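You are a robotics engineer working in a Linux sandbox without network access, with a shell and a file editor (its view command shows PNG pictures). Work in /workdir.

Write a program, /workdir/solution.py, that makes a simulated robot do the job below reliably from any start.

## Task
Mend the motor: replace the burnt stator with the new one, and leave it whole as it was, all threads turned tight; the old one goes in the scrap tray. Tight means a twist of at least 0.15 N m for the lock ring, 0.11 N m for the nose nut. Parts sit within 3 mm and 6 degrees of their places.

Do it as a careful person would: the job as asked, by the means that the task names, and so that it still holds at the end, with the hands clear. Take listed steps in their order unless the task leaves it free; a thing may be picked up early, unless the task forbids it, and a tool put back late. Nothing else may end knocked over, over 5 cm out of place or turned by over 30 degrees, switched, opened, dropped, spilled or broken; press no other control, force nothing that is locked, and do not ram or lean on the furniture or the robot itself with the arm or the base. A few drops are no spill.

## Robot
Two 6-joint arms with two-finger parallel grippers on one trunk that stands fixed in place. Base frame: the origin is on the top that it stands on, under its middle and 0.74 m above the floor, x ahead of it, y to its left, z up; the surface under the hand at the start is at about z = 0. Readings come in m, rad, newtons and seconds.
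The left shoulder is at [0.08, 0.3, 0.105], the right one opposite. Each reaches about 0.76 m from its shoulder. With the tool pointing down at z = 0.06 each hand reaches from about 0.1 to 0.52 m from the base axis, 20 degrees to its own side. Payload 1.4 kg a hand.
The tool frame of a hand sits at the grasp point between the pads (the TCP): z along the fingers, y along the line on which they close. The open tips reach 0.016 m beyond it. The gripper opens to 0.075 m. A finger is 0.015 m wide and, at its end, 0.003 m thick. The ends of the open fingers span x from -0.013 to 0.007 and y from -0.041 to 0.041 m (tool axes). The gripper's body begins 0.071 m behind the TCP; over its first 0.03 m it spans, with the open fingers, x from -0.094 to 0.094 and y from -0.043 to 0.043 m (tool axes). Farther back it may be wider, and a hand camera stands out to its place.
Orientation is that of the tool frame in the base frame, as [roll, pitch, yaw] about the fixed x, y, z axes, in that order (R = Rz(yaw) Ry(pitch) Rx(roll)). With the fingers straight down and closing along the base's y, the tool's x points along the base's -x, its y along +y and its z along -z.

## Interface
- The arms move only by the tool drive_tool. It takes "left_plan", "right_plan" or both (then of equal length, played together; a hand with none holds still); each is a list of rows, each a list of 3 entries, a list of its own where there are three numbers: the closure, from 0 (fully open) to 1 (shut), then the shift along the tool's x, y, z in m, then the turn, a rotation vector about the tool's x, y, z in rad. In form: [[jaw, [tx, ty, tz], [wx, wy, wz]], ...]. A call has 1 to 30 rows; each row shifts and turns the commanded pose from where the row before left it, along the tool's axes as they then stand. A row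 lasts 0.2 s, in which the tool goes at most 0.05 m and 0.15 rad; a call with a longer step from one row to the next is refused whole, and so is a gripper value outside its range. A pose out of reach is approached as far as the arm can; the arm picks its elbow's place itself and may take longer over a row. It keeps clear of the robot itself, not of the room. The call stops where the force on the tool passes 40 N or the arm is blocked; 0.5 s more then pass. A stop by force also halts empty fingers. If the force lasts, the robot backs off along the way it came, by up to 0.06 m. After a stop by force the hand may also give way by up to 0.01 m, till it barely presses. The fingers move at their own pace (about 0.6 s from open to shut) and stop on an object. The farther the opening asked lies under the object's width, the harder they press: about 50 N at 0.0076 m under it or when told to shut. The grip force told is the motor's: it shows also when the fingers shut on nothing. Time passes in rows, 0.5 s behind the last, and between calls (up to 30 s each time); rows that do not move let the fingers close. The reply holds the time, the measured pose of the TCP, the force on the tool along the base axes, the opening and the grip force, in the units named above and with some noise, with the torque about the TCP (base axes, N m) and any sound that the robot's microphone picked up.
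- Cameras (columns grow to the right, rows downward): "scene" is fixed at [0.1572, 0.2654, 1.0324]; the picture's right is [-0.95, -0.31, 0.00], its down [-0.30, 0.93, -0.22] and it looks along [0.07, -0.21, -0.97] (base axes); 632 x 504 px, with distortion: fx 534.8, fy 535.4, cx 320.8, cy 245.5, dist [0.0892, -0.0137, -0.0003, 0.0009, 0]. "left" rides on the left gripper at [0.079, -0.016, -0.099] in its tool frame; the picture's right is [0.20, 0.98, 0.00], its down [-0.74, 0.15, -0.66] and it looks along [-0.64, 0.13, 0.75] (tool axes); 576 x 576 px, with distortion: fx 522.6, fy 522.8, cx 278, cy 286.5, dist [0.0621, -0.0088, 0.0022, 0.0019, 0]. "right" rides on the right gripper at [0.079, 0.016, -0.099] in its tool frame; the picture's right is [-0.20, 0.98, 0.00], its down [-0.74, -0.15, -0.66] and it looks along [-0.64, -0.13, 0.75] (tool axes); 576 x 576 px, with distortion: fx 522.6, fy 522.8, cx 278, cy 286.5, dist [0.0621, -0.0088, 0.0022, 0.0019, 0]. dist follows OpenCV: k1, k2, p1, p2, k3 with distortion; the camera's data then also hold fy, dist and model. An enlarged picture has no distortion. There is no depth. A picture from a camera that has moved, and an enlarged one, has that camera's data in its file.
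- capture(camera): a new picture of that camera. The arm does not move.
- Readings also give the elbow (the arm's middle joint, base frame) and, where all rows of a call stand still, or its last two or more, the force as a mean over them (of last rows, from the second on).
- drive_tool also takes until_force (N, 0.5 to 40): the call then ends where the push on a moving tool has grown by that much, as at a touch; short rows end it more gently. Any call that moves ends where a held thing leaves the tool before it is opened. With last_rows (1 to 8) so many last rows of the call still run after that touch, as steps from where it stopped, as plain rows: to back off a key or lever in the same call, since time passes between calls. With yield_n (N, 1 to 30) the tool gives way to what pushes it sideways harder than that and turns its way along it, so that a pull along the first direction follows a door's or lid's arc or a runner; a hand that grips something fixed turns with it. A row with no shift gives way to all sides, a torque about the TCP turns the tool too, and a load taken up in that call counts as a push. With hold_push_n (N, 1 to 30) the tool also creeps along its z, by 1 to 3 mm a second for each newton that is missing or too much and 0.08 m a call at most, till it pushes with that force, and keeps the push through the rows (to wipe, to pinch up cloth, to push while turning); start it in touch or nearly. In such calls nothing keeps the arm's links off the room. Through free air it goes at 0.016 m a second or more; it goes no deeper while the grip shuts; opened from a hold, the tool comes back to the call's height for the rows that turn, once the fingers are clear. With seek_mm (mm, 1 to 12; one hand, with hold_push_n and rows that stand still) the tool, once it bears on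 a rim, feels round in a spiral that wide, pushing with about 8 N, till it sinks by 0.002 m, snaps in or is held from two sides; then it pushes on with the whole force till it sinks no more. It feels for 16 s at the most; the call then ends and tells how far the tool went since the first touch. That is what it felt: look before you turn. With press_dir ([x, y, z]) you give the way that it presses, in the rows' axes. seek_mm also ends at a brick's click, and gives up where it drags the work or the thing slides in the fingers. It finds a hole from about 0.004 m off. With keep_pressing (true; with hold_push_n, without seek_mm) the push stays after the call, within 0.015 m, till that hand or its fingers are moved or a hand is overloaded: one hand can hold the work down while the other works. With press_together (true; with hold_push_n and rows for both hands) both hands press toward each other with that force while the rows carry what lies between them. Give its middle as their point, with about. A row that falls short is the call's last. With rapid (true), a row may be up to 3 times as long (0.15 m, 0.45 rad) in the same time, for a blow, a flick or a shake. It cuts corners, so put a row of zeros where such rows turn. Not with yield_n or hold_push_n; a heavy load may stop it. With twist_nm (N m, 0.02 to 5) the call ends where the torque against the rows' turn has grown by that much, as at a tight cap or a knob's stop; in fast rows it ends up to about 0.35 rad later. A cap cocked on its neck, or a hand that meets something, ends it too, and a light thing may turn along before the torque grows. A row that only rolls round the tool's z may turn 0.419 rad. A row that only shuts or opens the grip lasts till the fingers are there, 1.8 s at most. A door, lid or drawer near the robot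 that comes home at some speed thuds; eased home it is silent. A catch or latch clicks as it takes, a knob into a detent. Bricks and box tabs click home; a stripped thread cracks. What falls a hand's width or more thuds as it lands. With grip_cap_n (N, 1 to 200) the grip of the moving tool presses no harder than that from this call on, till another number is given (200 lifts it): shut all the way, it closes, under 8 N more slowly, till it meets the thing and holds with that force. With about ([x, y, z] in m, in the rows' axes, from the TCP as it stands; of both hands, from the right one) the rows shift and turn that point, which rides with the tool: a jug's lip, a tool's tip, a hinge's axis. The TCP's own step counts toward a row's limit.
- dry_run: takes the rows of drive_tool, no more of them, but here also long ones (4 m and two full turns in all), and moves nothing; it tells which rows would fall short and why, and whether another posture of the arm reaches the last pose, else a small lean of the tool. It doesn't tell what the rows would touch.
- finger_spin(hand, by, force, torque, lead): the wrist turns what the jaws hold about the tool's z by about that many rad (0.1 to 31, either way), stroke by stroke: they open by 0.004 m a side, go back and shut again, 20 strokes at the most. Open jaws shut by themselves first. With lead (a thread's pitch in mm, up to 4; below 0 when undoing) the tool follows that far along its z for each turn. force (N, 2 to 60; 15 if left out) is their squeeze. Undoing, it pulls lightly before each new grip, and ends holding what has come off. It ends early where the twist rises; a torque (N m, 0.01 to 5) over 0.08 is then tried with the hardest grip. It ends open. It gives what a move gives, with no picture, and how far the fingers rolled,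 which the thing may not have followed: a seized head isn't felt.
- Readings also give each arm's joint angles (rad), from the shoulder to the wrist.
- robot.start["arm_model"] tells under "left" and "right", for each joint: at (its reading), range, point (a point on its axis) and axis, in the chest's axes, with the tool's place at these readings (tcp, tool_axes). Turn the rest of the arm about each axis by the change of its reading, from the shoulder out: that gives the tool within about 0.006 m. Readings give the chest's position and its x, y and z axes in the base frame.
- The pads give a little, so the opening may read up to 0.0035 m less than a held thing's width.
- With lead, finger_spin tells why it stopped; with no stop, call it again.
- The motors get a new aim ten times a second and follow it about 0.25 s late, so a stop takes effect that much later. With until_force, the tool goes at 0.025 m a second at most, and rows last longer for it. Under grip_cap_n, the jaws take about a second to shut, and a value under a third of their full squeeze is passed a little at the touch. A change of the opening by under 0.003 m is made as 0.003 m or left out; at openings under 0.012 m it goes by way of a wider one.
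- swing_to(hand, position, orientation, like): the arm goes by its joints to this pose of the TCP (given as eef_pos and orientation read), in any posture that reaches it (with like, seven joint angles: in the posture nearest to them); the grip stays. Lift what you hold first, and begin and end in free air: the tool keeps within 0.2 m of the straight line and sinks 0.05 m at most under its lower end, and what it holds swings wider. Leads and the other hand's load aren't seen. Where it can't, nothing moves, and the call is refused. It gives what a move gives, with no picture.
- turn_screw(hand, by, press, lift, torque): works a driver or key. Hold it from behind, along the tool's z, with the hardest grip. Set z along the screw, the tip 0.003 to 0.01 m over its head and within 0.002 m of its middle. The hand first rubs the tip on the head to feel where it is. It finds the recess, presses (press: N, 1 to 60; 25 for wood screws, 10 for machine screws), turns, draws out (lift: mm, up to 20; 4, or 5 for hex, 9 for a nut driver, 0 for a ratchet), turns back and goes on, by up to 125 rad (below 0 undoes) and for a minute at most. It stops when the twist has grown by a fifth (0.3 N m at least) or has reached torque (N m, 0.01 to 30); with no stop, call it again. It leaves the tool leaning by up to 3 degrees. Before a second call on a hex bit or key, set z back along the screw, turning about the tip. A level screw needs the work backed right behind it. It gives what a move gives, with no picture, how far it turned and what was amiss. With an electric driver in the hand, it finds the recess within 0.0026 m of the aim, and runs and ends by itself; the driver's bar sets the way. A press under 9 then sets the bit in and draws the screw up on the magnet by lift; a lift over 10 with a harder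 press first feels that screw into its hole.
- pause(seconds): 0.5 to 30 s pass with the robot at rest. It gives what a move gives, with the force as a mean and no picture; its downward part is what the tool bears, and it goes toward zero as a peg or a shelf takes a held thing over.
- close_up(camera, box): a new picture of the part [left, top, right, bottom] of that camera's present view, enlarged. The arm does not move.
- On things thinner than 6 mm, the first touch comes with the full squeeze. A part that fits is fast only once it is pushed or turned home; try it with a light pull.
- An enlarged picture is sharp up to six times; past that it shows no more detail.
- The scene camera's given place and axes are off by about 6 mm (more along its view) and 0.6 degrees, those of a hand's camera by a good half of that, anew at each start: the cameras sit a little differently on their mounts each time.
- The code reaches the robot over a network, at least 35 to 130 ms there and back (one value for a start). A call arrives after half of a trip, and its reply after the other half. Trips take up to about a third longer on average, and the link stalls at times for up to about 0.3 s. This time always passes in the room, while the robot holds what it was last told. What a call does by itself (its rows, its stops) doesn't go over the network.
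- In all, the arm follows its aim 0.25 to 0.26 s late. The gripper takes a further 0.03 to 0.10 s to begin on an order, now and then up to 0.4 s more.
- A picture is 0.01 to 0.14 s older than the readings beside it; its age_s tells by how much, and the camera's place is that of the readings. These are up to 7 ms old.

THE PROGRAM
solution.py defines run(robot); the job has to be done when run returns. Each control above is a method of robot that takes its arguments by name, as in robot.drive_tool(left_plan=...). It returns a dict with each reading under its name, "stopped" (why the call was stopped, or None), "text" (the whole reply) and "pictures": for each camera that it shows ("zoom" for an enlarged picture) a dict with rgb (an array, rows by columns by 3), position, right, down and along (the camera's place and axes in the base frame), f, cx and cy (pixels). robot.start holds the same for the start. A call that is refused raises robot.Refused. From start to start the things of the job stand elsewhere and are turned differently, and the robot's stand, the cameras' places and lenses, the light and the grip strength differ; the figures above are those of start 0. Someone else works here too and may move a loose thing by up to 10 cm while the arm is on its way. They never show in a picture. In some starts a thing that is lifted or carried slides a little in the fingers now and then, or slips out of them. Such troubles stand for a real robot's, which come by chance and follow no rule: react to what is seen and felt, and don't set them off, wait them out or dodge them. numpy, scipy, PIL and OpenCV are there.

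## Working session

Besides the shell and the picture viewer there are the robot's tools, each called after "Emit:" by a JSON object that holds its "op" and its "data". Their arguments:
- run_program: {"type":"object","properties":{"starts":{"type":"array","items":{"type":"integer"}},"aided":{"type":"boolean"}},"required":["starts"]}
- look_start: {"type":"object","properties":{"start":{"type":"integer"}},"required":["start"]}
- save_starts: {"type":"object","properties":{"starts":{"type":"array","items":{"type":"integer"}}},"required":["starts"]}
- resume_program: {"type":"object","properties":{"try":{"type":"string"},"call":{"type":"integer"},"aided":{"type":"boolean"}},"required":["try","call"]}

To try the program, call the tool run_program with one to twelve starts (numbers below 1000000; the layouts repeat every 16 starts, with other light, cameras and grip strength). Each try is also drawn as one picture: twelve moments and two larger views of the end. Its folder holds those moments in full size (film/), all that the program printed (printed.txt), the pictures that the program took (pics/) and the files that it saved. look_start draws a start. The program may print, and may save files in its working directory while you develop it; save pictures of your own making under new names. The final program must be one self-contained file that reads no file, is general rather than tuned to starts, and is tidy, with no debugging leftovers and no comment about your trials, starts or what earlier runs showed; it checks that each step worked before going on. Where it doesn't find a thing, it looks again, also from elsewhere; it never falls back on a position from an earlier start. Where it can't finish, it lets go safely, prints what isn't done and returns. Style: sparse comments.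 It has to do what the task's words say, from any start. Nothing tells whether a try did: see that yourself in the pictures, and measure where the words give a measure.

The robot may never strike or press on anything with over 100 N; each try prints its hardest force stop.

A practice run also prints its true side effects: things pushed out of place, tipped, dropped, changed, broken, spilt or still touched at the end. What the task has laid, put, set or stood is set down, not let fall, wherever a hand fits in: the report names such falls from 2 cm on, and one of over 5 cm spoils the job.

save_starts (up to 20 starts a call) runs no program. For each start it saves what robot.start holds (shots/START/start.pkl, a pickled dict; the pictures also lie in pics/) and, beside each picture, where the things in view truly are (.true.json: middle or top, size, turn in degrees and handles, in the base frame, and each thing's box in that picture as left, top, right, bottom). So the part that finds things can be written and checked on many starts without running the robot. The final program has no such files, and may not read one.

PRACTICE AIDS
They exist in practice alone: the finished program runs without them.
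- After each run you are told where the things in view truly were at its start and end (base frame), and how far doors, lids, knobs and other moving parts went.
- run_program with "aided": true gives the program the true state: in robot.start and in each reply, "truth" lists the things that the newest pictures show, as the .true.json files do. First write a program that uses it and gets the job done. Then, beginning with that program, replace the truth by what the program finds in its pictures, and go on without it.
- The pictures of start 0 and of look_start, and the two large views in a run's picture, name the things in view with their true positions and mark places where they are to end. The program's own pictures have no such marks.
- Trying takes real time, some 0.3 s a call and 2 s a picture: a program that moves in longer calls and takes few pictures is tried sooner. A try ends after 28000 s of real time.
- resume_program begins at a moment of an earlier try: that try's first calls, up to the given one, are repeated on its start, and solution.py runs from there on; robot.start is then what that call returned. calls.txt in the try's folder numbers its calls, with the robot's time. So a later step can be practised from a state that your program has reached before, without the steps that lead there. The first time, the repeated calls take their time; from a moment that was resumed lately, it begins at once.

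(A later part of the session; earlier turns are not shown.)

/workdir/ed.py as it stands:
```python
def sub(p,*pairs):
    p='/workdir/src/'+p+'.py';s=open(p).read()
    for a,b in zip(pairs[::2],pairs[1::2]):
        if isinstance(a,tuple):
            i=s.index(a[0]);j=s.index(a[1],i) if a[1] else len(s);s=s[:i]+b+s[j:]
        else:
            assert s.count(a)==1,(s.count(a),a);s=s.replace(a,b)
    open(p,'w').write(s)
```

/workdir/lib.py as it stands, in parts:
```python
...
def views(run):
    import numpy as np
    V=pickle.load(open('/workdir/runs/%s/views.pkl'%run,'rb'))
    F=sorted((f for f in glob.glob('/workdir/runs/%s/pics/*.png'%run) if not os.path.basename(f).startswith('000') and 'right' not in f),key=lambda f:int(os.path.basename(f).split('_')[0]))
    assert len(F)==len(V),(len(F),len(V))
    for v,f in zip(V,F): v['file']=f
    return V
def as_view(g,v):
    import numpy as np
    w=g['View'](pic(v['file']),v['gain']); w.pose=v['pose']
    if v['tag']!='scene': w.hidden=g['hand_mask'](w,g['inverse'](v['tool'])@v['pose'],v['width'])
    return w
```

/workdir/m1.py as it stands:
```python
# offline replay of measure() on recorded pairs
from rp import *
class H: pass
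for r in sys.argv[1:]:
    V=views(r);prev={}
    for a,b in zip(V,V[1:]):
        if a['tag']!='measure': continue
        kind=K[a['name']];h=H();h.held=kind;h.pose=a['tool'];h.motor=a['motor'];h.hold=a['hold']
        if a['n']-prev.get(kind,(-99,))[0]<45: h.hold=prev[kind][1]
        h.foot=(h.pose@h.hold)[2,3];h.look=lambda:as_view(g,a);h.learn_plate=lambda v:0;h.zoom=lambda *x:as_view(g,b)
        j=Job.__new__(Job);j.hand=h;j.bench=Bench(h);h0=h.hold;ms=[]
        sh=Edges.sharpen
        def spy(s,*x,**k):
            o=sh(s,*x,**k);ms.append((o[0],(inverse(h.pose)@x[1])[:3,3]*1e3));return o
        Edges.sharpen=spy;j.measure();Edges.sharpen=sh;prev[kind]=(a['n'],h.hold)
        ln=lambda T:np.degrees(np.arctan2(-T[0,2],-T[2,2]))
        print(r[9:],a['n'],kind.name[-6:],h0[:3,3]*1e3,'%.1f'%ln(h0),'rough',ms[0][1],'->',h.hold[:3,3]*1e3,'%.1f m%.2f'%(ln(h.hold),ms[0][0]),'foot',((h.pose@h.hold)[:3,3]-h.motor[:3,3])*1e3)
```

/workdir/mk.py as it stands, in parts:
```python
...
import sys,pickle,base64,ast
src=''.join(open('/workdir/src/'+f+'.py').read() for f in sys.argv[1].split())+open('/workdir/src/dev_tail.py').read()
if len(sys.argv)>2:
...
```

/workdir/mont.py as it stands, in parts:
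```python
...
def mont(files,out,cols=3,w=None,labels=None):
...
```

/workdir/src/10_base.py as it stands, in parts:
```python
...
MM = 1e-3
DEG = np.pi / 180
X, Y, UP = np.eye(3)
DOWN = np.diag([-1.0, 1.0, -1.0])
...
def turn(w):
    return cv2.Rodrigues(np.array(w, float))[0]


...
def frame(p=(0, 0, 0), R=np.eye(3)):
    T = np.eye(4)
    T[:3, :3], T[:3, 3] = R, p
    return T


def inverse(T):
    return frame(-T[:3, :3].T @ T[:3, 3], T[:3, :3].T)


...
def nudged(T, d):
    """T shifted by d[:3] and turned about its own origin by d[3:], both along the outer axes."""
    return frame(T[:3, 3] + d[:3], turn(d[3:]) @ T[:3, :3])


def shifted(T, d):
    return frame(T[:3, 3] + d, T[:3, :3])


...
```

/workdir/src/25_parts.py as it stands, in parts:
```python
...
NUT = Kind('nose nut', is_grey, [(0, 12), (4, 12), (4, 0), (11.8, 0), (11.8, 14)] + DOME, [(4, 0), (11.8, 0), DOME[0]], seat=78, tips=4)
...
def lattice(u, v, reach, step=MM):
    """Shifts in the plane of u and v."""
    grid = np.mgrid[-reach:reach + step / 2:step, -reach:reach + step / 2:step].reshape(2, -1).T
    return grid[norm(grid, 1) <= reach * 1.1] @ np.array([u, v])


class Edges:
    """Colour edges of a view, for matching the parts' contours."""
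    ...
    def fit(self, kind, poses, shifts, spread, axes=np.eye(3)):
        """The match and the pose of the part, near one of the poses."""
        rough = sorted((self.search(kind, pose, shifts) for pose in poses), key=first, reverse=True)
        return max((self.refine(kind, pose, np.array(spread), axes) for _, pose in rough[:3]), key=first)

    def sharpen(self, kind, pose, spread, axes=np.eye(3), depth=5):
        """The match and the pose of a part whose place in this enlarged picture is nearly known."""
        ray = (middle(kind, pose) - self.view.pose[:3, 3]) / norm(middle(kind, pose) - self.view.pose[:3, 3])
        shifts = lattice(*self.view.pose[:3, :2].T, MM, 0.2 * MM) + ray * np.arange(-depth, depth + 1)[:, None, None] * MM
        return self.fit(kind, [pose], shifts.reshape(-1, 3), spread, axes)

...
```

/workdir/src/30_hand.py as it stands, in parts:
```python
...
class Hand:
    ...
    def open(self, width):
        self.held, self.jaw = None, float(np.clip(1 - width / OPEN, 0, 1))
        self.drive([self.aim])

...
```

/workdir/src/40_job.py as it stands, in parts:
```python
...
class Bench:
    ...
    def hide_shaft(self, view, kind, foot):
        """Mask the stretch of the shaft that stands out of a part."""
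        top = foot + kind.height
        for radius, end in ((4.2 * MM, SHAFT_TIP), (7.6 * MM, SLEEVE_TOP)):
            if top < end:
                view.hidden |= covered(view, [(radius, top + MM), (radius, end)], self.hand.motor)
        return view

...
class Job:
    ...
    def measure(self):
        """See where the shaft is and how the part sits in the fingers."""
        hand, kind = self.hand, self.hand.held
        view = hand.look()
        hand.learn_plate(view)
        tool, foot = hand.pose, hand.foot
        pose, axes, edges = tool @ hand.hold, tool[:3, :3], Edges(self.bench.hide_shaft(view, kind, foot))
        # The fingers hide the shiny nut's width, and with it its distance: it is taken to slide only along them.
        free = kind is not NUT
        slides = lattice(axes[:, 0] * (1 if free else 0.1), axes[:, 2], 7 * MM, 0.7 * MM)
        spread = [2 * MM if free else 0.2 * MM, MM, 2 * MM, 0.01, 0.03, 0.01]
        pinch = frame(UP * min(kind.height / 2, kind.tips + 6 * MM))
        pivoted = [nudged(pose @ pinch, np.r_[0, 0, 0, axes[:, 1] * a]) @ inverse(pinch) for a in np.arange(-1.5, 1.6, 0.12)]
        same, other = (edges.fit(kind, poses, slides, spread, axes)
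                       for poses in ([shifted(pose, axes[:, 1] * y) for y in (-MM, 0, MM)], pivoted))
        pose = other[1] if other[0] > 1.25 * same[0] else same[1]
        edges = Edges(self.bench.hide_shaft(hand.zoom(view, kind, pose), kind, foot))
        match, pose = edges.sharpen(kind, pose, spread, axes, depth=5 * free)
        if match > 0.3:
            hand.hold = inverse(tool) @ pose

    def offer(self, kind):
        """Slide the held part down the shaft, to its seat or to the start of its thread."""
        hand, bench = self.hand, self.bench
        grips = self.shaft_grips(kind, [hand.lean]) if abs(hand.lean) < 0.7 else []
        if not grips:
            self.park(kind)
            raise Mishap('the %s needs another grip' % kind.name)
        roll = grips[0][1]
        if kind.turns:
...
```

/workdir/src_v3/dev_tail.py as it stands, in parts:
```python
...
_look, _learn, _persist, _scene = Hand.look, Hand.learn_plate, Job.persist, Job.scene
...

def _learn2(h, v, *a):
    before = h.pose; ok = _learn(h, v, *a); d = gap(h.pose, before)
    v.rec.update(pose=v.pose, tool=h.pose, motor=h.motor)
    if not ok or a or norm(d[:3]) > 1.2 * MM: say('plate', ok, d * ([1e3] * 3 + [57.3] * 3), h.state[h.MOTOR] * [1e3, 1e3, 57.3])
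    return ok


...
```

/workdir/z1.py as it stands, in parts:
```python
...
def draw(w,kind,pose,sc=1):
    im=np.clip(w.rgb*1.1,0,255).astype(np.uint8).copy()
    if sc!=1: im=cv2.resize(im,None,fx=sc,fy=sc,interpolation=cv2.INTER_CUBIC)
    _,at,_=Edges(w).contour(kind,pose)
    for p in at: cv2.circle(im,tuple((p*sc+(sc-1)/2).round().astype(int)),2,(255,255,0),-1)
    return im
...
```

```bash
cd /workdir && cat rp.py && python3 - <<'E'
from ed import sub
sub('40_job', ('        pinch = frame(UP * min(kind.height / 2','    def offer'), '''        pinch = frame(UP * min(kind.height / 2, kind.tips + 6 * MM))
        pivoted = [nudged(pose @ pinch, np.r_[0, 0, 0, axes[:, 1] * a]) @ inverse(pinch) for a in np.arange(-1.5, 1.6, 0.12)]
        need = 0.3
        for poses in ([shifted(pose, axes[:, 1] * y) for y in (-MM, 0, MM)], pivoted):
            rough = edges.fit(kind, poses, slides, spread, axes)[1]
            zoom = self.bench.hide_shaft(hand.zoom(view, kind, rough), kind, foot)
            match, sharp = Edges(zoom).sharpen(kind, rough, spread, axes, depth=5 * free)
            if match > need:
                hand.hold = inverse(tool) @ sharp
            if match > 0.45:
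                break
            need = max(0.5, 1.5 * match)

''')
sub('dev_tail','''def _learn2(h, v, *a):
    before = h.pose; ok = _learn(h, v, *a)''','''def _learn2(h, v, *a, **kw):
    before = h.pose; ok = _learn(h, v, *a, **kw)''','if not ok or a or','if not ok or kw or')
s=open('m1.py').read()
s=s.replace("'foot',((h.pose","['%.2f'%m[0] for m in ms[1:]],'foot',((h.pose")
open('m1.py','w').write(s)
E
python3 m1.py 021_start30 021_start1 021_start0 020_start19
```

```text
from lib import *
import numpy as np
from mont import mont
g=load_src('10_base.py','20_plate.py','25_parts.py','30_hand.py','40_job.py');globals().update(g)
np.set_printoptions(linewidth=220,suppress=True,precision=1)
K={k.name:k for k in (NUT,WASHER,PROPELLER,BELL,SPACER,RING,OLD,NEW)}
class Fake:
    def __init__(s,run):
        s.L=pickle.load(open('runs/%s/log.pkl'%run,'rb'));s.V={v['n']:v for v in views(run)}
        s.start=dict(s.L[0][3]);s.start['pictures']={'left':pic('runs/%s/pics/000_left'%run)};s.n=0
    def capture(s,camera): return {'pictures':{camera:pic(s.V[s.n]['file'])}}
    def close_up(s,camera,box): return {'pictures':{'zoom':pic(s.V[s.n]['file'])}}
    def play(s,hand,upto=10**6):
        for n,name,kw,r in s.L[1:]:
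            if n>upto:return
            s.n=n
            if 'left_eef_pos' in r: hand.take(r)
            if n in s.V and s.V[n]['tag']!='scene' and not s.V[n]['tag'].startswith('zoom'): yield n,s.V[n]['tag']
def overlay(hand,w):
    im=np.clip(w.rgb,0,255).astype(np.uint8);M=hand.motor
    P=np.vstack([plate_outline(apply(inverse(M),w.pose[:3,3]))[0],SCREWS,[[0,0,.103],[0,0,.088]]])
    for p in w.project(apply(M,P)):
        if abs(p).max()<2000: cv2.circle(im,tuple(p.round().astype(int)),2,(255,255,0),-1)
    return im
if __name__=='__main__':
    F=Fake(sys.argv[1]);h=Hand(F);seated=False;ims=[];vs=[];found=False
    for n,tag in F.play(h,int(sys.argv[2])):
        if tag=='sweep':
            w=h.look();vs.append(w);seated=seated or h.learn_seat(w);continue
        if not found:
            p=PLATE_PATCH.find(vs,h.chain.base+0.33*heading(-0.4),0.25,HALF_TURN,count=2)[0];h.state[h.MOTOR]=*p[:2,3],bearing(p[:2,0]);found=True
        w=h.look();ok=h.learn_plate(w,tag=='watch');print(n,tag,ok,h.state[h.MOTOR]*[1e3,1e3,57.3],'off',h.state[:6]*57.3,'sag',h.state[6:9]*57.3,'seat',h.state[9:15]*([1e3]*3+[57.3]*3));ims.append(overlay(h,w))
    mont(ims,'tmp/m.png',3,576)
30 121 se nut [ 1.2  0.  17.3] -0.0 rough [ 1.8  0.8 17.1] -> [ 1.5  0.9 17.2] -0.8 m0.59 [] foot [ 0.5 -0.2 96.5]
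30 139 washer [ 1.5  0.  14.7] 0.1 rough [ 2.6  0.2 15. ] -> [ 2.5  0.4 15. ] -0.9 m0.91 [] foot [-1.4  0.7 93.2]
30 157 peller [ 1.3  0.  17.3] 0.3 rough [ 1.1  0.4 17.4] -> [ 0.6  0.5 17.8] 0.4 m0.83 [] foot [-0.6  0.3 94. ]
30 176 r bell [ 0.4  0.  24. ] -0.1 rough [ 0.5  0.1 23.8] -> [ 0.4  0.1 23.8] -0.3 m0.88 [] foot [ 1.7 -0.3 94.9]
30 199 spacer [ 0.1  0.  17.5] 0.1 rough [ 2.6 -0.8 14.7] -> [ 1.  -0.9 15.5] 0.9 m0.81 [] foot [-2.   0.9 98.6]
30 260 k ring [ 0.8  0.  18.3] -0.1 rough [ 1.5  0.3 18.9] -> [ 1.4  0.3 18.7] 0.1 m0.88 [] foot [-0.5  0.3 96.4]
30 277 stator [-1.2  0.  16.5] -0.2 rough [ 0.   0.2 15.4] -> [-0.3  0.4 15.6] -0.3 m0.57 [] foot [-2.   0.8 95.8]
30 481 stator [-3.4  0.  24. ] -13.0 rough [-0.3  1.  19.6] -> [-0.4  1.2 19.3] -12.7 m0.61 [] foot [ -0.3  -1.2 104.6]
30 485 stator [-0.4  1.2 19.3] -12.7 rough [-0.4  0.5 18.9] -> [ 0.2  0.5 18. ] -12.2 m0.60 [] foot [-0.6 -0.9 64.5]
30 501 stator [ 0.2  0.5 18. ] -12.2 rough [-0.1  0.4 18.7] -> [ 0.1  0.4 18.2] -14.4 m0.64 [] foot [ 1.3  4.1 89.6]
30 505 stator [ 0.1  0.4 18.2] -14.4 rough [ 0.1  0.6 19. ] -> [ 0.8  0.8 17.9] -13.8 m0.65 [] foot [ 1.2  2.7 49.1]
30 520 stator [ 0.8  0.8 17.9] -13.8 rough [-0.1  0.4 18.2] -> [-0.5  0.4 18.4] -15.5 m0.64 [] foot [ 1.3  1.8 84.3]
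30 524 stator [-0.5  0.4 18.4] -15.5 rough [-0.3  0.1 18.3] -> [ 0.4  0.3 17.3] -15.0 m0.63 [] foot [ 0.7  2.8 50.5]
30 540 stator [ 0.4  0.3 17.3] -15.0 rough [-0.5  0.3 18.6] -> [-0.4  0.3 18.3] -16.7 m0.64 [] foot [ 0.8  1.6 88.7]
30 544 stator [-0.4  0.3 18.3] -16.7 rough [-1.   0.4 18.9] -> [-0.2  0.4 17.6] -16.2 m0.58 [] foot [ 1.   3.  51.4]
30 559 stator [-0.2  0.4 17.6] -16.2 rough [-1.   0.9 17.5] -> [-0.7  0.6 17.9] -19.3 m0.67 [] foot [ 0.2  1.5 87.8]
30 562 stator [-0.7  0.6 17.9] -19.3 rough [-0.9  0.2 17.7] -> [-0.9  0.3 17.5] -19.3 m0.62 [] foot [ 1.5  1.2 91. ]
30 566 stator [-0.9  0.3 17.5] -19.3 rough [-0.8  0.5 18.5] -> [-0.4  0.6 17.7] -19.1 m0.57 [] foot [ 1.2  0.5 59.6]
30 579 stator [-0.4  0.6 17.7] -19.1 rough [-0.4  0.  17.6] -> [-1.4  0.2 19.3] -20.8 m0.42 ['0.62'] foot [ 0.3  0.3 87.1]
30 583 stator [-1.4  0.2 19.3] -20.8 rough [-4.3  0.3 21.9] -> [-1.9  0.2 18.9] -23.2 m0.50 [] foot [ 1.5 -0.8 47.4]
30 618 stator [-1.9  0.2 18.9] -23.2 rough [-7.7  0.3 21.2] -> [ 2.6 -0.5 16.1] -0.8 m0.29 ['0.55'] foot [ -0.9   1.8 104.8]
30 622 stator [ 2.6 -0.5 16.1] -0.8 rough [ 2.4 -0.3 16.6] -> [ 2.7 -0.2 16.4] -0.7 m0.58 [] foot [-2.1  0.5 64.1]
30 630 stator [ 2.7 -0.2 16.4] -0.7 rough [ 1.2  0.1 19.5] -> [ 2.2  0.  18.1] 1.6 m0.54 [] foot [-0.6  0.2 23.6]
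30 649 k ring [ 1.4  0.  17.3] 1.0 rough [ 1.3  0.9 18.1] -> [ 1.2  1.1 18.1] 0.4 m0.85 [] foot [-2.6 -1.7 99.9]
30 653 k ring [ 1.2  1.1 18.1] 0.4 rough [ 1.7  0.8 17.6] -> [ 1.4  1.  17.9] 0.4 m0.80 [] foot [ 0.6  1.  54.7]
30 661 k ring [ 1.4  1.  17.9] 0.4 rough [ 1.3  0.6 18.6] -> [ 1.6  0.6 18.1] 2.1 m0.87 [] foot [ 0.2 -0.4 38.9]
30 729 spacer [ 0.6  0.  15.8] -0.1 rough [ 2.8 -0.4 14.3] -> [ 1.9 -0.2 15.3] 0.5 m0.79 [] foot [ -0.5  -1.  100. ]
30 738 spacer [ 1.9 -0.2 15.3] 0.5 rough [ 6.7 -1.1 19.9] -> [ 1.9 -0.2 15.3] 0.5 m0.26 ['0.34'] foot [ 0.2  0.1 46.7]
30 757 r bell [ 0.6  0.  24.6] -0.4 rough [ 0.8 -0.  24.1] -> [ 0.8 -0.  24.1] -0.1 m0.90 [] foot [ 2.  -0.4 99.3]
30 761 r bell [ 0.8 -0.  24.1] -0.1 rough [ 0.5 -0.1 24. ] -> [ 0.6  0.  23.9] -0.1 m0.92 [] foot [ 0.7 -0.8 67.9]
30 770 r bell [ 0.6  0.  23.9] -0.1 rough [ 0.4 -0.2 24.1] -> [ 0.4 -0.1 24. ] -0.2 m0.83 [] foot [-0.3  0.4 23. ]
30 790 peller [ 1.5  0.  18.2] -0.4 rough [ 2.4  0.2 17. ] -> [ 2.4  0.4 17. ] -0.4 m0.85 [] foot [ -2.2   0.9 103.1]
30 799 peller [ 2.4  0.4 17. ] -0.4 rough [ 2.2  0.3 17. ] -> [ 2.4  0.4 16.6] -0.5 m0.73 [] foot [-0.  -0.6 59.4]
30 817 washer [ 0.1  0.  17.4] -0.3 rough [ 0.4 -0.3 16.5] -> [ 0.4 -0.2 16.4] 0.9 m0.92 [] foot [  0.1   0.4 101.3]
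30 824 washer [ 0.4 -0.2 16.4] 0.9 rough [ 0.4 -0.6 16.7] -> [ 0.4 -0.6 16.4] 0.9 m0.79 [] foot [-0.4  0.5 69.6]
30 842 se nut [ 0.2  0.  17.7] 0.7 rough [-0.6  0.2 17.2] -> [-4.6  0.2 20.1] -32.8 m0.30 ['0.53'] foot [ 0.1  4.6 97.8]
30 848 se nut [-4.6  0.2 20.1] -32.8 rough [-3.9  0.1 19.6] -> [-4.   0.1 19.4] -33.9 m0.51 [] foot [ 1.   1.6 87.4]
30 851 se nut [-4.   0.1 19.4] -33.9 rough [-3.6  0.5 17.6] -> [-4.3  0.  17.2] -33.4 m0.31 ['0.33'] foot [ 3.7  2.2 98.8]
30 858 se nut [-4.3  0.  17.2] -33.4 rough [-4.9 -0.2 20.1] -> [-4.9 -0.1 19.8] -33.6 m0.53 [] foot [ 0.3  5.1 90.7]
30 861 se nut [-4.9 -0.1 19.8] -33.6 rough [-5.2 -0.2 21.4] -> [-5.4 -0.5 21.2] -33.5 m0.54 [] foot [ -0.4   3.5 101.3]
30 867 se nut [-5.4 -0.5 21.2] -33.5 rough [-6.   0.7 24.2] -> [-5.4 -0.5 21.2] -33.5 m0.26 ['0.46'] foot [ 1.9  3.6 86.1]
1 121 se nut [ 0.1  0.  18.8] -0.2 rough [-0.6 -1.6 15.5] -> [-0.5 -1.9 15.7] -1.9 m0.40 ['0.40'] foot [  2.5  -0.5 100.5]
1 138 washer [-0.4  0.  15.5] -0.2 rough [-0.4 -0.3 16.1] -> [ 0.1  0.  15.5] -0.1 m0.86 [] foot [-0.8  0.3 92.8]
0 118 se nut [ 0.1  0.  18.3] -0.0 rough [-0.6 -0.2 19.7] -> [-0.6 -0.3 19.4] -1.3 m0.51 [] foot [  1.8   2.7 101.3]
0 136 washer [ 0.6  0.  17.1] 0.0 rough [ 1.4  0.3 17.5] -> [ 1.2  0.4 17.5] -0.3 m0.93 [] foot [-0.9  1.3 94.1]
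0 154 peller [ 0.4  0.  16.5] 0.0 rough [ 2.5 -0.5 16.4] -> [ 1.8 -0.4 17.4] -0.1 m0.82 [] foot [-1.9  0.4 95.2]
0 174 r bell [ 0.3  0.  25.1] -0.2 rough [ 1.8  0.5 25.4] -> [ 1.6  0.6 25.4] -0.2 m0.84 [] foot [ 0.3  1.2 93.9]
19 300 stator [ 0.6  0.  17.6] 0.1 rough [ 0.2 -0.4 18.6] -> [ 0.6  0.  17.6] 0.1 m0.10 ['0.11'] foot [ 0.6 -0.9 99. ]
19 303 stator [ 0.6  0.  17.6] 0.1 rough [ 1.2 -0.7 18.8] -> [ 0.6  0.  17.6] 0.1 m0.22 ['0.21'] foot [-0.7  0.7 60.6]
19 324 k ring [-0.5  0.  18.2] -0.7 rough [-0.   0.9 17.7] -> [-0.5  0.  18.2] -0.7 m0.11 ['0.12'] foot [ 2.1  0.1 99.4]
19 327 k ring [-0.5  0.  18.2] -0.7 rough [ 0.1  0.6 18.1] -> [-0.5  0.  18.2] -0.7 m0.26 ['0.29'] foot [ 1.4  1.1 55.8]
19 397 spacer [ 1.5  0.  20.5] 0.0 rough [ 4.7 -0.6 15. ] -> [ 1.5  0.  20.5] 0.0 m0.06 ['0.05'] foot [ 0.4  0.5 99.7]
19 430 r bell [-0.1  0.  24.3] -0.4 rough [ 0.8 -0.4 24.1] -> [-0.1  0.  24.3] -0.4 m0.23 ['0.23'] foot [-0.3 -1.1 98.1]
19 433 r bell [-0.1  0.  24.3] -0.4 rough [ 0.7 -0.4 24.1] -> [-0.1  0.  24.3] -0.4 m0.19 ['0.20'] foot [ 0.4 -0.2 64.9]
19 454 peller [ 0.2  0.  16. ] -0.1 rough [-0.2  0.6 17.2] -> [ 0.2  0.  16. ] -0.1 m0.20 ['0.20'] foot [ 0.2  1.2 98.8]
19 474 washer [ 1.7  0.  19. ] 0.3 rough [ 2.2 -0.4 17.8] -> [ 1.7  0.  19. ] 0.3 m0.16 ['0.16'] foot [-1.8  0.7 99.3]
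19 494 se nut [-0.8  0.  15.6] 0.0 rough [-1.5  0.9 17.3] -> [-0.8  0.  15.6] 0.0 m0.20 ['0.36'] foot [ -0.6   2.  100.5]
```

```bash
cd /workdir && cat z1.py | head -40; cat lib.py; grep -n "nut" runs/021_start30/say.txt | tail -22 | cut -c1-200
```

```text
from lib import *
import numpy as np
from mont import mont
g=load_src('10_base.py','20_plate.py','25_parts.py','30_hand.py','40_job.py');globals().update(g)
np.set_printoptions(linewidth=220,suppress=True,precision=2)
K={k.name:k for k in (NUT,WASHER,PROPELLER,BELL,SPACER,RING,OLD,NEW)}
def draw(w,kind,pose,sc=1):
    im=np.clip(w.rgb*1.1,0,255).astype(np.uint8).copy()
    if sc!=1: im=cv2.resize(im,None,fx=sc,fy=sc,interpolation=cv2.INTER_CUBIC)
    _,at,_=Edges(w).contour(kind,pose)
    for p in at: cv2.circle(im,tuple((p*sc+(sc-1)/2).round().astype(int)),2,(255,255,0),-1)
    return im
if __name__=='__main__':
    V={v['n']:v for v in views(sys.argv[1])};ims=[]
    for n in map(int,sys.argv[2:]):
        v=V[n];w=as_view(g,v);k=K[v['name']];print(n,w.size,w.f,v['part'][:3,3]*1e3)
        ims.append(draw(w,k,flat(v['motor'][:2,3],0,k.seat)))
    mont(ims,'tmp/m.png',3,560)
import sys,glob,json,pickle,os
from PIL import Image
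def load_src(*files):
    g={'__name__':'sol'}
    src=''.join(open('/workdir/src/'+f).read() for f in files)
    exec(compile(src,'sol','exec'),g);return {k:v for k,v in g.items() if k!='__name__'}
def pic(f):
    f=f[:-4] if f.endswith('.png') else f
    import numpy as np
    p=json.load(open(f+'.json'));p['rgb']=np.array(Image.open(f+'.png').convert('RGB'));return p
def views(run):
    import numpy as np
    V=pickle.load(open('/workdir/runs/%s/views.pkl'%run,'rb'))
    F=sorted((f for f in glob.glob('/workdir/runs/%s/pics/*.png'%run) if not os.path.basename(f).startswith('000') and 'right' not in f),key=lambda f:int(os.path.basename(f).split('_')[0]))
    assert len(F)==len(V),(len(F),len(V))
    for v,f in zip(V,F): v['file']=f
    return V
def as_view(g,v):
    import numpy as np
    w=g['View'](pic(v['file']),v['gain']); w.pose=v['pose']
    if v['tag']!='scene': w.hidden=g['hand_mask'](w,g['inverse'](v['tool'])@v['pose'],v['width'])
    return w
493:#849 t905  offer(nut)
495:#852 t906   sharpen(nut T[324.7 153.1  94.7] tilt 1 yaw -3 . .) -> (0.2604 T[324.6 155.2  90.7] tilt 1 yaw -3)  
499:#859 t913   sharpen(nut T[322.6 164.7  91.9] tilt 1 yaw -3 . .) -> (0.5702 T[322.5 165.5  90.5] tilt 2 yaw -3)  
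501:#859 t913   ** Mishap in offer(nut): the nose nut is not on the shaft | tcp[ -0.3  -0.9 110.2] r1.96 l0.06 w21.2 foot[-0.5  1.9 90.5] hold[-1.6  0.4 19.9] 5.2 tw0.02
502:#859 t913 recover(nut)
503:#859 t913 put_on(nut)
504:#859 t913  offer(nut)
505:#862 t915   sharpen(nut T[321.4 164.9  99.1] tilt 1 yaw -3 . .) -> (0.6251 T[321.7 164.8  99.5] tilt 2 yaw -3)  
508:#868 t919   sharpen(nut T[323.3 164.2  83.8] tilt 3 yaw -4 . .) -> (0.6151 T[323.2 164.1  84. ] tilt 4 yaw -4)  
510:#868 t919  screw_on(nut)
513:#877 t939   shut(nut T[323.  163.7  84.7] tilt 0 yaw 84 35) -> None | tcp[  0.9  -0.9 107.2] r1.95 l0.22 w21.2 foot[ 1.  -0.1 84.7] hold[ 4.2  0.  22.1] 12.7 tw0.00 
515:#884 t956   shut(nut T[323.  163.7  84. ] tilt 0 yaw 84 35) -> None | tcp[  0.5  -1.5 106.4] r1.96 l0.23 w21.6 foot[ 0.6 -0.1 84. ] hold[ 3.6  0.  22.2] 13.0 tw-0.02 
517:#891 t970   shut(nut T[323.  163.7  83.2] tilt 0 yaw 84 35) -> None | tcp[  1.   -1.6 105.9] r1.96 l0.23 w21.2 foot[ 1.2 -0.1 83.2] hold[ 3.6  0.  22.5] 12.9 tw0.01 
519:#898 t986   shut(nut T[322.9 163.7  82.4] tilt 0 yaw 84 35) -> None | tcp[  0.4  -1.4 104.3] r1.95 l0.23 w21.6 foot[ 0.6 -0.1 82.4] hold[ 3.6  0.  21.7] 13.0 tw0.03 
521:#905 t1001   shut(nut T[322.9 163.7  81.6] tilt 0 yaw 84 35) -> None | tcp[  1.  -1. 103.] r1.96 l0.23 w21.6 foot[ 1.2 -0.1 81.6] hold[ 4.  0. 21.] 13.0 tw-0.09 
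523:#912 t1016   shut(nut T[322.9 163.7  80.9] tilt 0 yaw 84 35) -> None | tcp[  0.5  -0.6 102.9] r1.96 l0.23 w21.6 foot[ 0.6 -0.1 80.9] hold[ 4.5  0.  21.6] 13.1 tw-0.02 
525:#919 t1033   shut(nut T[322.9 163.7  80.1] tilt 0 yaw 84 35) -> None | tcp[  0.9  -0.6 100.7] r1.96 l0.23 w21.2 foot[ 0.9 -0.1 80.1] hold[ 4.1  0.  20.2] 13.0 tw0.04 
527:#926 t1048   shut(nut T[322.9 163.7  79.3] tilt 0 yaw 84 35) -> None | tcp[  0.7  -2.4 100.9] r1.96 l0.22 w21.6 foot[ 0.9 -0.1 79.3] hold[ 2.5  0.  21.6] 12.8 tw0.05 
529:#933 t1064   shut(nut T[322.9 163.7  78.5] tilt 0 yaw 84 35) -> None | tcp[  0.4  -0.8 100.5] r1.95 l0.23 w21.2 foot[ 0.4 -0.  78.5] hold[ 4.2  0.  21.6] 13.0 tw0.04 
532:#940 t1076   shut(nut T[322.9 163.8  78.1] tilt 0 yaw -4 200) -> None | tcp[-1.2  0.5 97.9] r0.40 l0.23 w21.2 foot[ 0.   0.5 78.1] hold[ 3.2  0.  19.6] 12.9 tw0.08 
533:#947 t1085   tighten(nut) -> True | tcp[-1.2  0.3 97.9] r0.27 l0.22 w21.2 foot[-0.1  0.  78. ] hold[ 3.2  0.  19.6] 12.9 tw0.29 
534:#951 t1087  level_on_shaft(nut .) -> 0.07833  {[0.325, 0.17] z0.078 yaw -74.0 tilt 0 n951}
```

```bash
cd /workdir && python3 - <<'E'
from z1 import *
V={v['n']:v for v in views('021_start30')}
print([ (n,V[n]['tag']) for n in V if n>828 and n<870])
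ims=[]
for n in (842,843,849,859,862,868):
    v=V[n];w=as_view(g,v);ims.append(np.clip(w.rgb*1.1,0,255).astype(np.uint8))
mont(ims,'tmp/m.png',3,500)
E
```

```text
[(829, 'inspect'), (830, 'zoom__zoom2'), (833, 'pick'), (835, 'pick'), (836, 'zoom__zoom2'), (842, 'measure'), (843, 'zoom__zoom2'), (848, 'measure'), (849, 'zoom__zoom2'), (851, 'measure'), (852, 'zoom__zoom2'), (858, 'measure'), (859, 'zoom__zoom2'), (861, 'measure'), (862, 'zoom__zoom2'), (867, 'measure'), (868, 'zoom__zoom2')]
```

View /workdir/tmp/m.png

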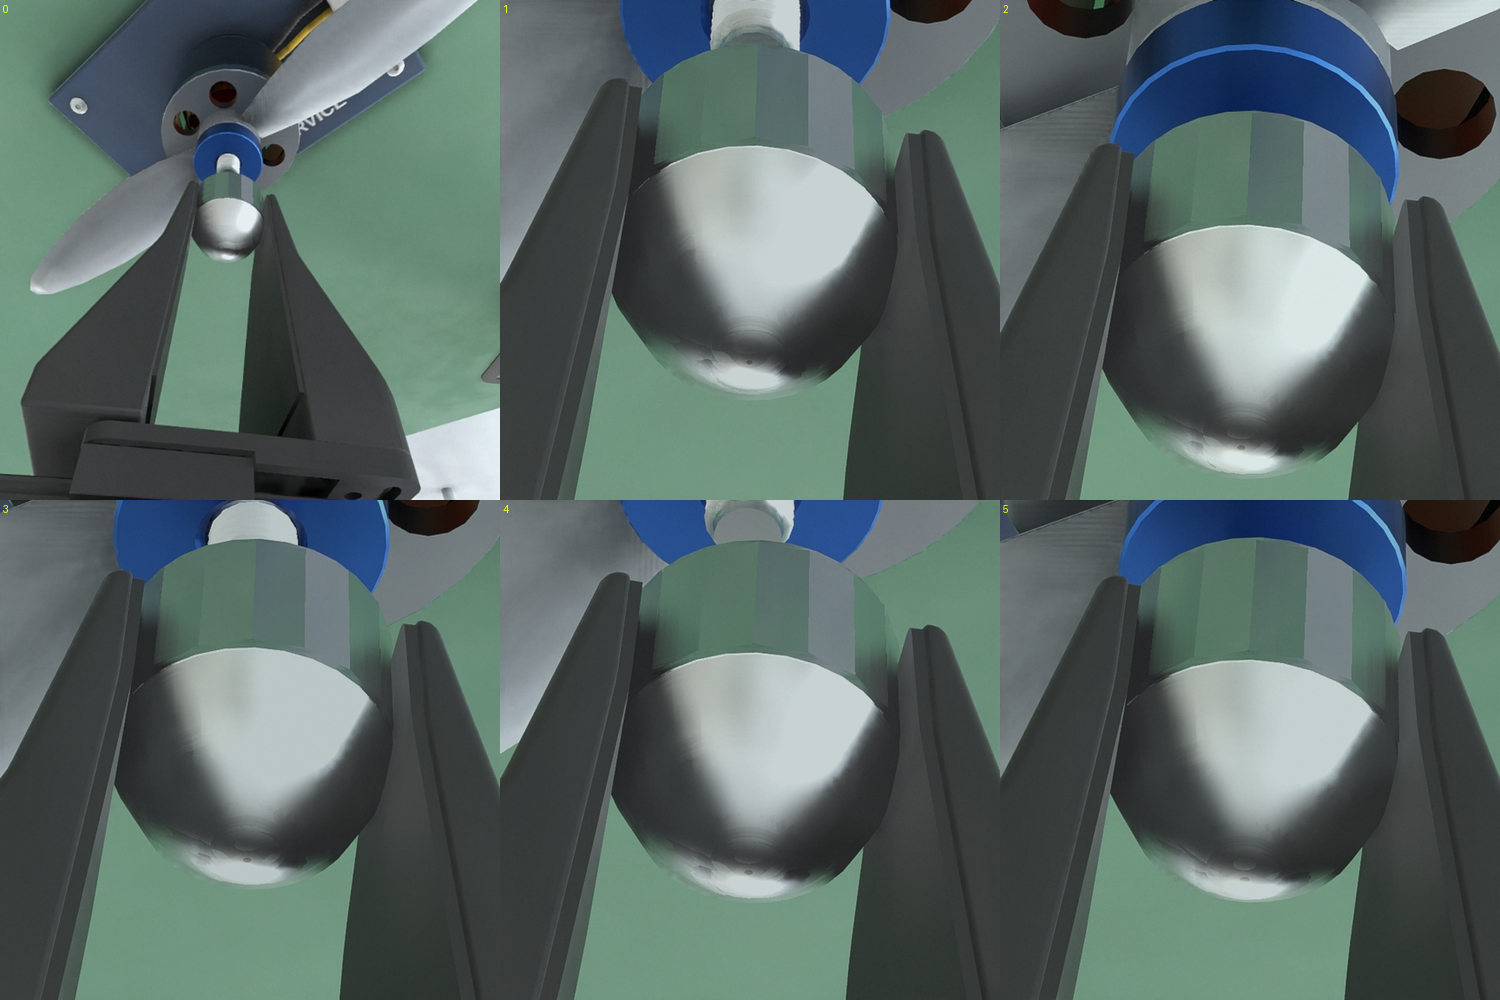

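```bash
cd /workdir && cat > n1.py <<'E'
from z1 import *
ims=[]
for r,ns in (('021_start30',(122,843,852,862)),('021_start1',(122,)),('021_start0',(119,))):
  V={v['n']:v for v in views(r)}
  for n in ns:
    v=V[n];w=as_view(g,v);tool=v['tool'];ax=tool[:3,:3];E=Edges(w)
    print(r,n);best=[]
    for t in (-30,-15,-6,0,6,15):
        row=[]
        for x in (-6,-4,-2,-1,0,1,2,4):
            h=frame([x*MM,0,0.018],turn(Y*t*DEG)@DOWN)
            sh=lattice(ax[:,1]*0.25,ax[:,2],7*MM,0.2*MM)
            m,p=E.fit(NUT,[tool@h],sh,[0.05*MM,MM,2*MM,0.005,0.002,0.01],ax);row.append(m);best.append((m,p,t,x))
        print('  ',t,np.array(row))
    m,p,t,x=max(best,key=first);print('   best',t,x,(inverse(tool)@p)[:3,3]*1e3)
    ims.append(draw(w,NUT,p))
mont(ims,'tmp/m.png',3,500)
E
python3 n1.py
```

```text
021_start30 122
   -30 [0.32 0.35 0.4  0.45 0.41 0.45 0.32 0.41]
   -15 [0.23 0.13 0.18 0.25 0.33 0.24 0.31 0.22]
   -6 [0.19 0.37 0.34 0.27 0.31 0.37 0.43 0.31]
   0 [0.23 0.28 0.4  0.47 0.58 0.58 0.39 0.28]
   6 [0.21 0.14 0.14 0.27 0.33 0.27 0.16 0.24]
   15 [0.14 0.15 0.17 0.24 0.27 0.17 0.2  0.18]
   best 0 1 [ 1.    0.91 18.22]
021_start30 843
   -30 [0.45 0.33 0.38 0.46 0.44 0.52 0.22 0.27]
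   -15 [0.25 0.2  0.23 0.32 0.32 0.26 0.14 0.13]
   -6 [0.25 0.31 0.34 0.17 0.08 0.18 0.11 0.12]
   0 [0.27 0.57 0.27 0.24 0.21 0.21 0.13 0.2 ]
   6 [0.25 0.29 0.32 0.37 0.29 0.32 0.33 0.14]
   15 [0.2  0.14 0.19 0.22 0.17 0.23 0.18 0.23]
   best 0 -4 [-4.    0.86 22.74]
021_start30 852
   -30 [0.22 0.34 0.29 0.33 0.36 0.29 0.3  0.24]
   -15 [0.2  0.17 0.19 0.11 0.18 0.17 0.21 0.21]
   -6 [0.15 0.1  0.22 0.14 0.19 0.13 0.17 0.18]
   0 [0.19 0.24 0.12 0.19 0.19 0.21 0.12 0.17]
   6 [0.15 0.11 0.11 0.13 0.22 0.21 0.18 0.19]
   15 [0.1  0.21 0.18 0.19 0.14 0.2  0.18 0.21]
   best -30 0 [ 0.    0.84 11.69]
021_start30 862
   -30 [0.27 0.36 0.26 0.37 0.42 0.4  0.18 0.13]
   -15 [0.22 0.22 0.16 0.25 0.25 0.31 0.18 0.25]
   -6 [0.24 0.24 0.35 0.31 0.25 0.28 0.24 0.23]
   0 [0.25 0.29 0.35 0.29 0.24 0.3  0.26 0.19]
   6 [0.22 0.38 0.3  0.31 0.21 0.25 0.27 0.2 ]
   15 [0.16 0.16 0.24 0.22 0.23 0.22 0.22 0.17]
   best -30 0 [ 0.01 -0.47 13.05]
021_start1 122
   -30 [0.42 0.34 0.32 0.39 0.34 0.24 0.22 0.21]
   -15 [0.26 0.26 0.23 0.26 0.27 0.11 0.17 0.15]
   -6 [0.18 0.28 0.29 0.31 0.25 0.15 0.13 0.15]
   0 [0.33 0.44 0.43 0.33 0.26 0.19 0.13 0.25]
   6 [0.16 0.29 0.15 0.13 0.21 0.25 0.26 0.13]
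   15 [0.14 0.18 0.15 0.21 0.2  0.2  0.22 0.18]
   best 0 -4 [-4.   -0.77 22.15]
021_start0 119
   -30 [0.22 0.41 0.35 0.36 0.35 0.35 0.38 0.43]
   -15 [0.19 0.2  0.23 0.23 0.32 0.32 0.33 0.28]
   -6 [0.27 0.3  0.24 0.38 0.38 0.26 0.24 0.24]
   0 [0.23 0.29 0.57 0.38 0.43 0.26 0.16 0.13]
   6 [0.27 0.27 0.27 0.25 0.22 0.24 0.25 0.32]
   15 [0.25 0.17 0.2  0.21 0.17 0.17 0.3  0.29]
   best 0 -2 [-2.    0.04 22.29]
```

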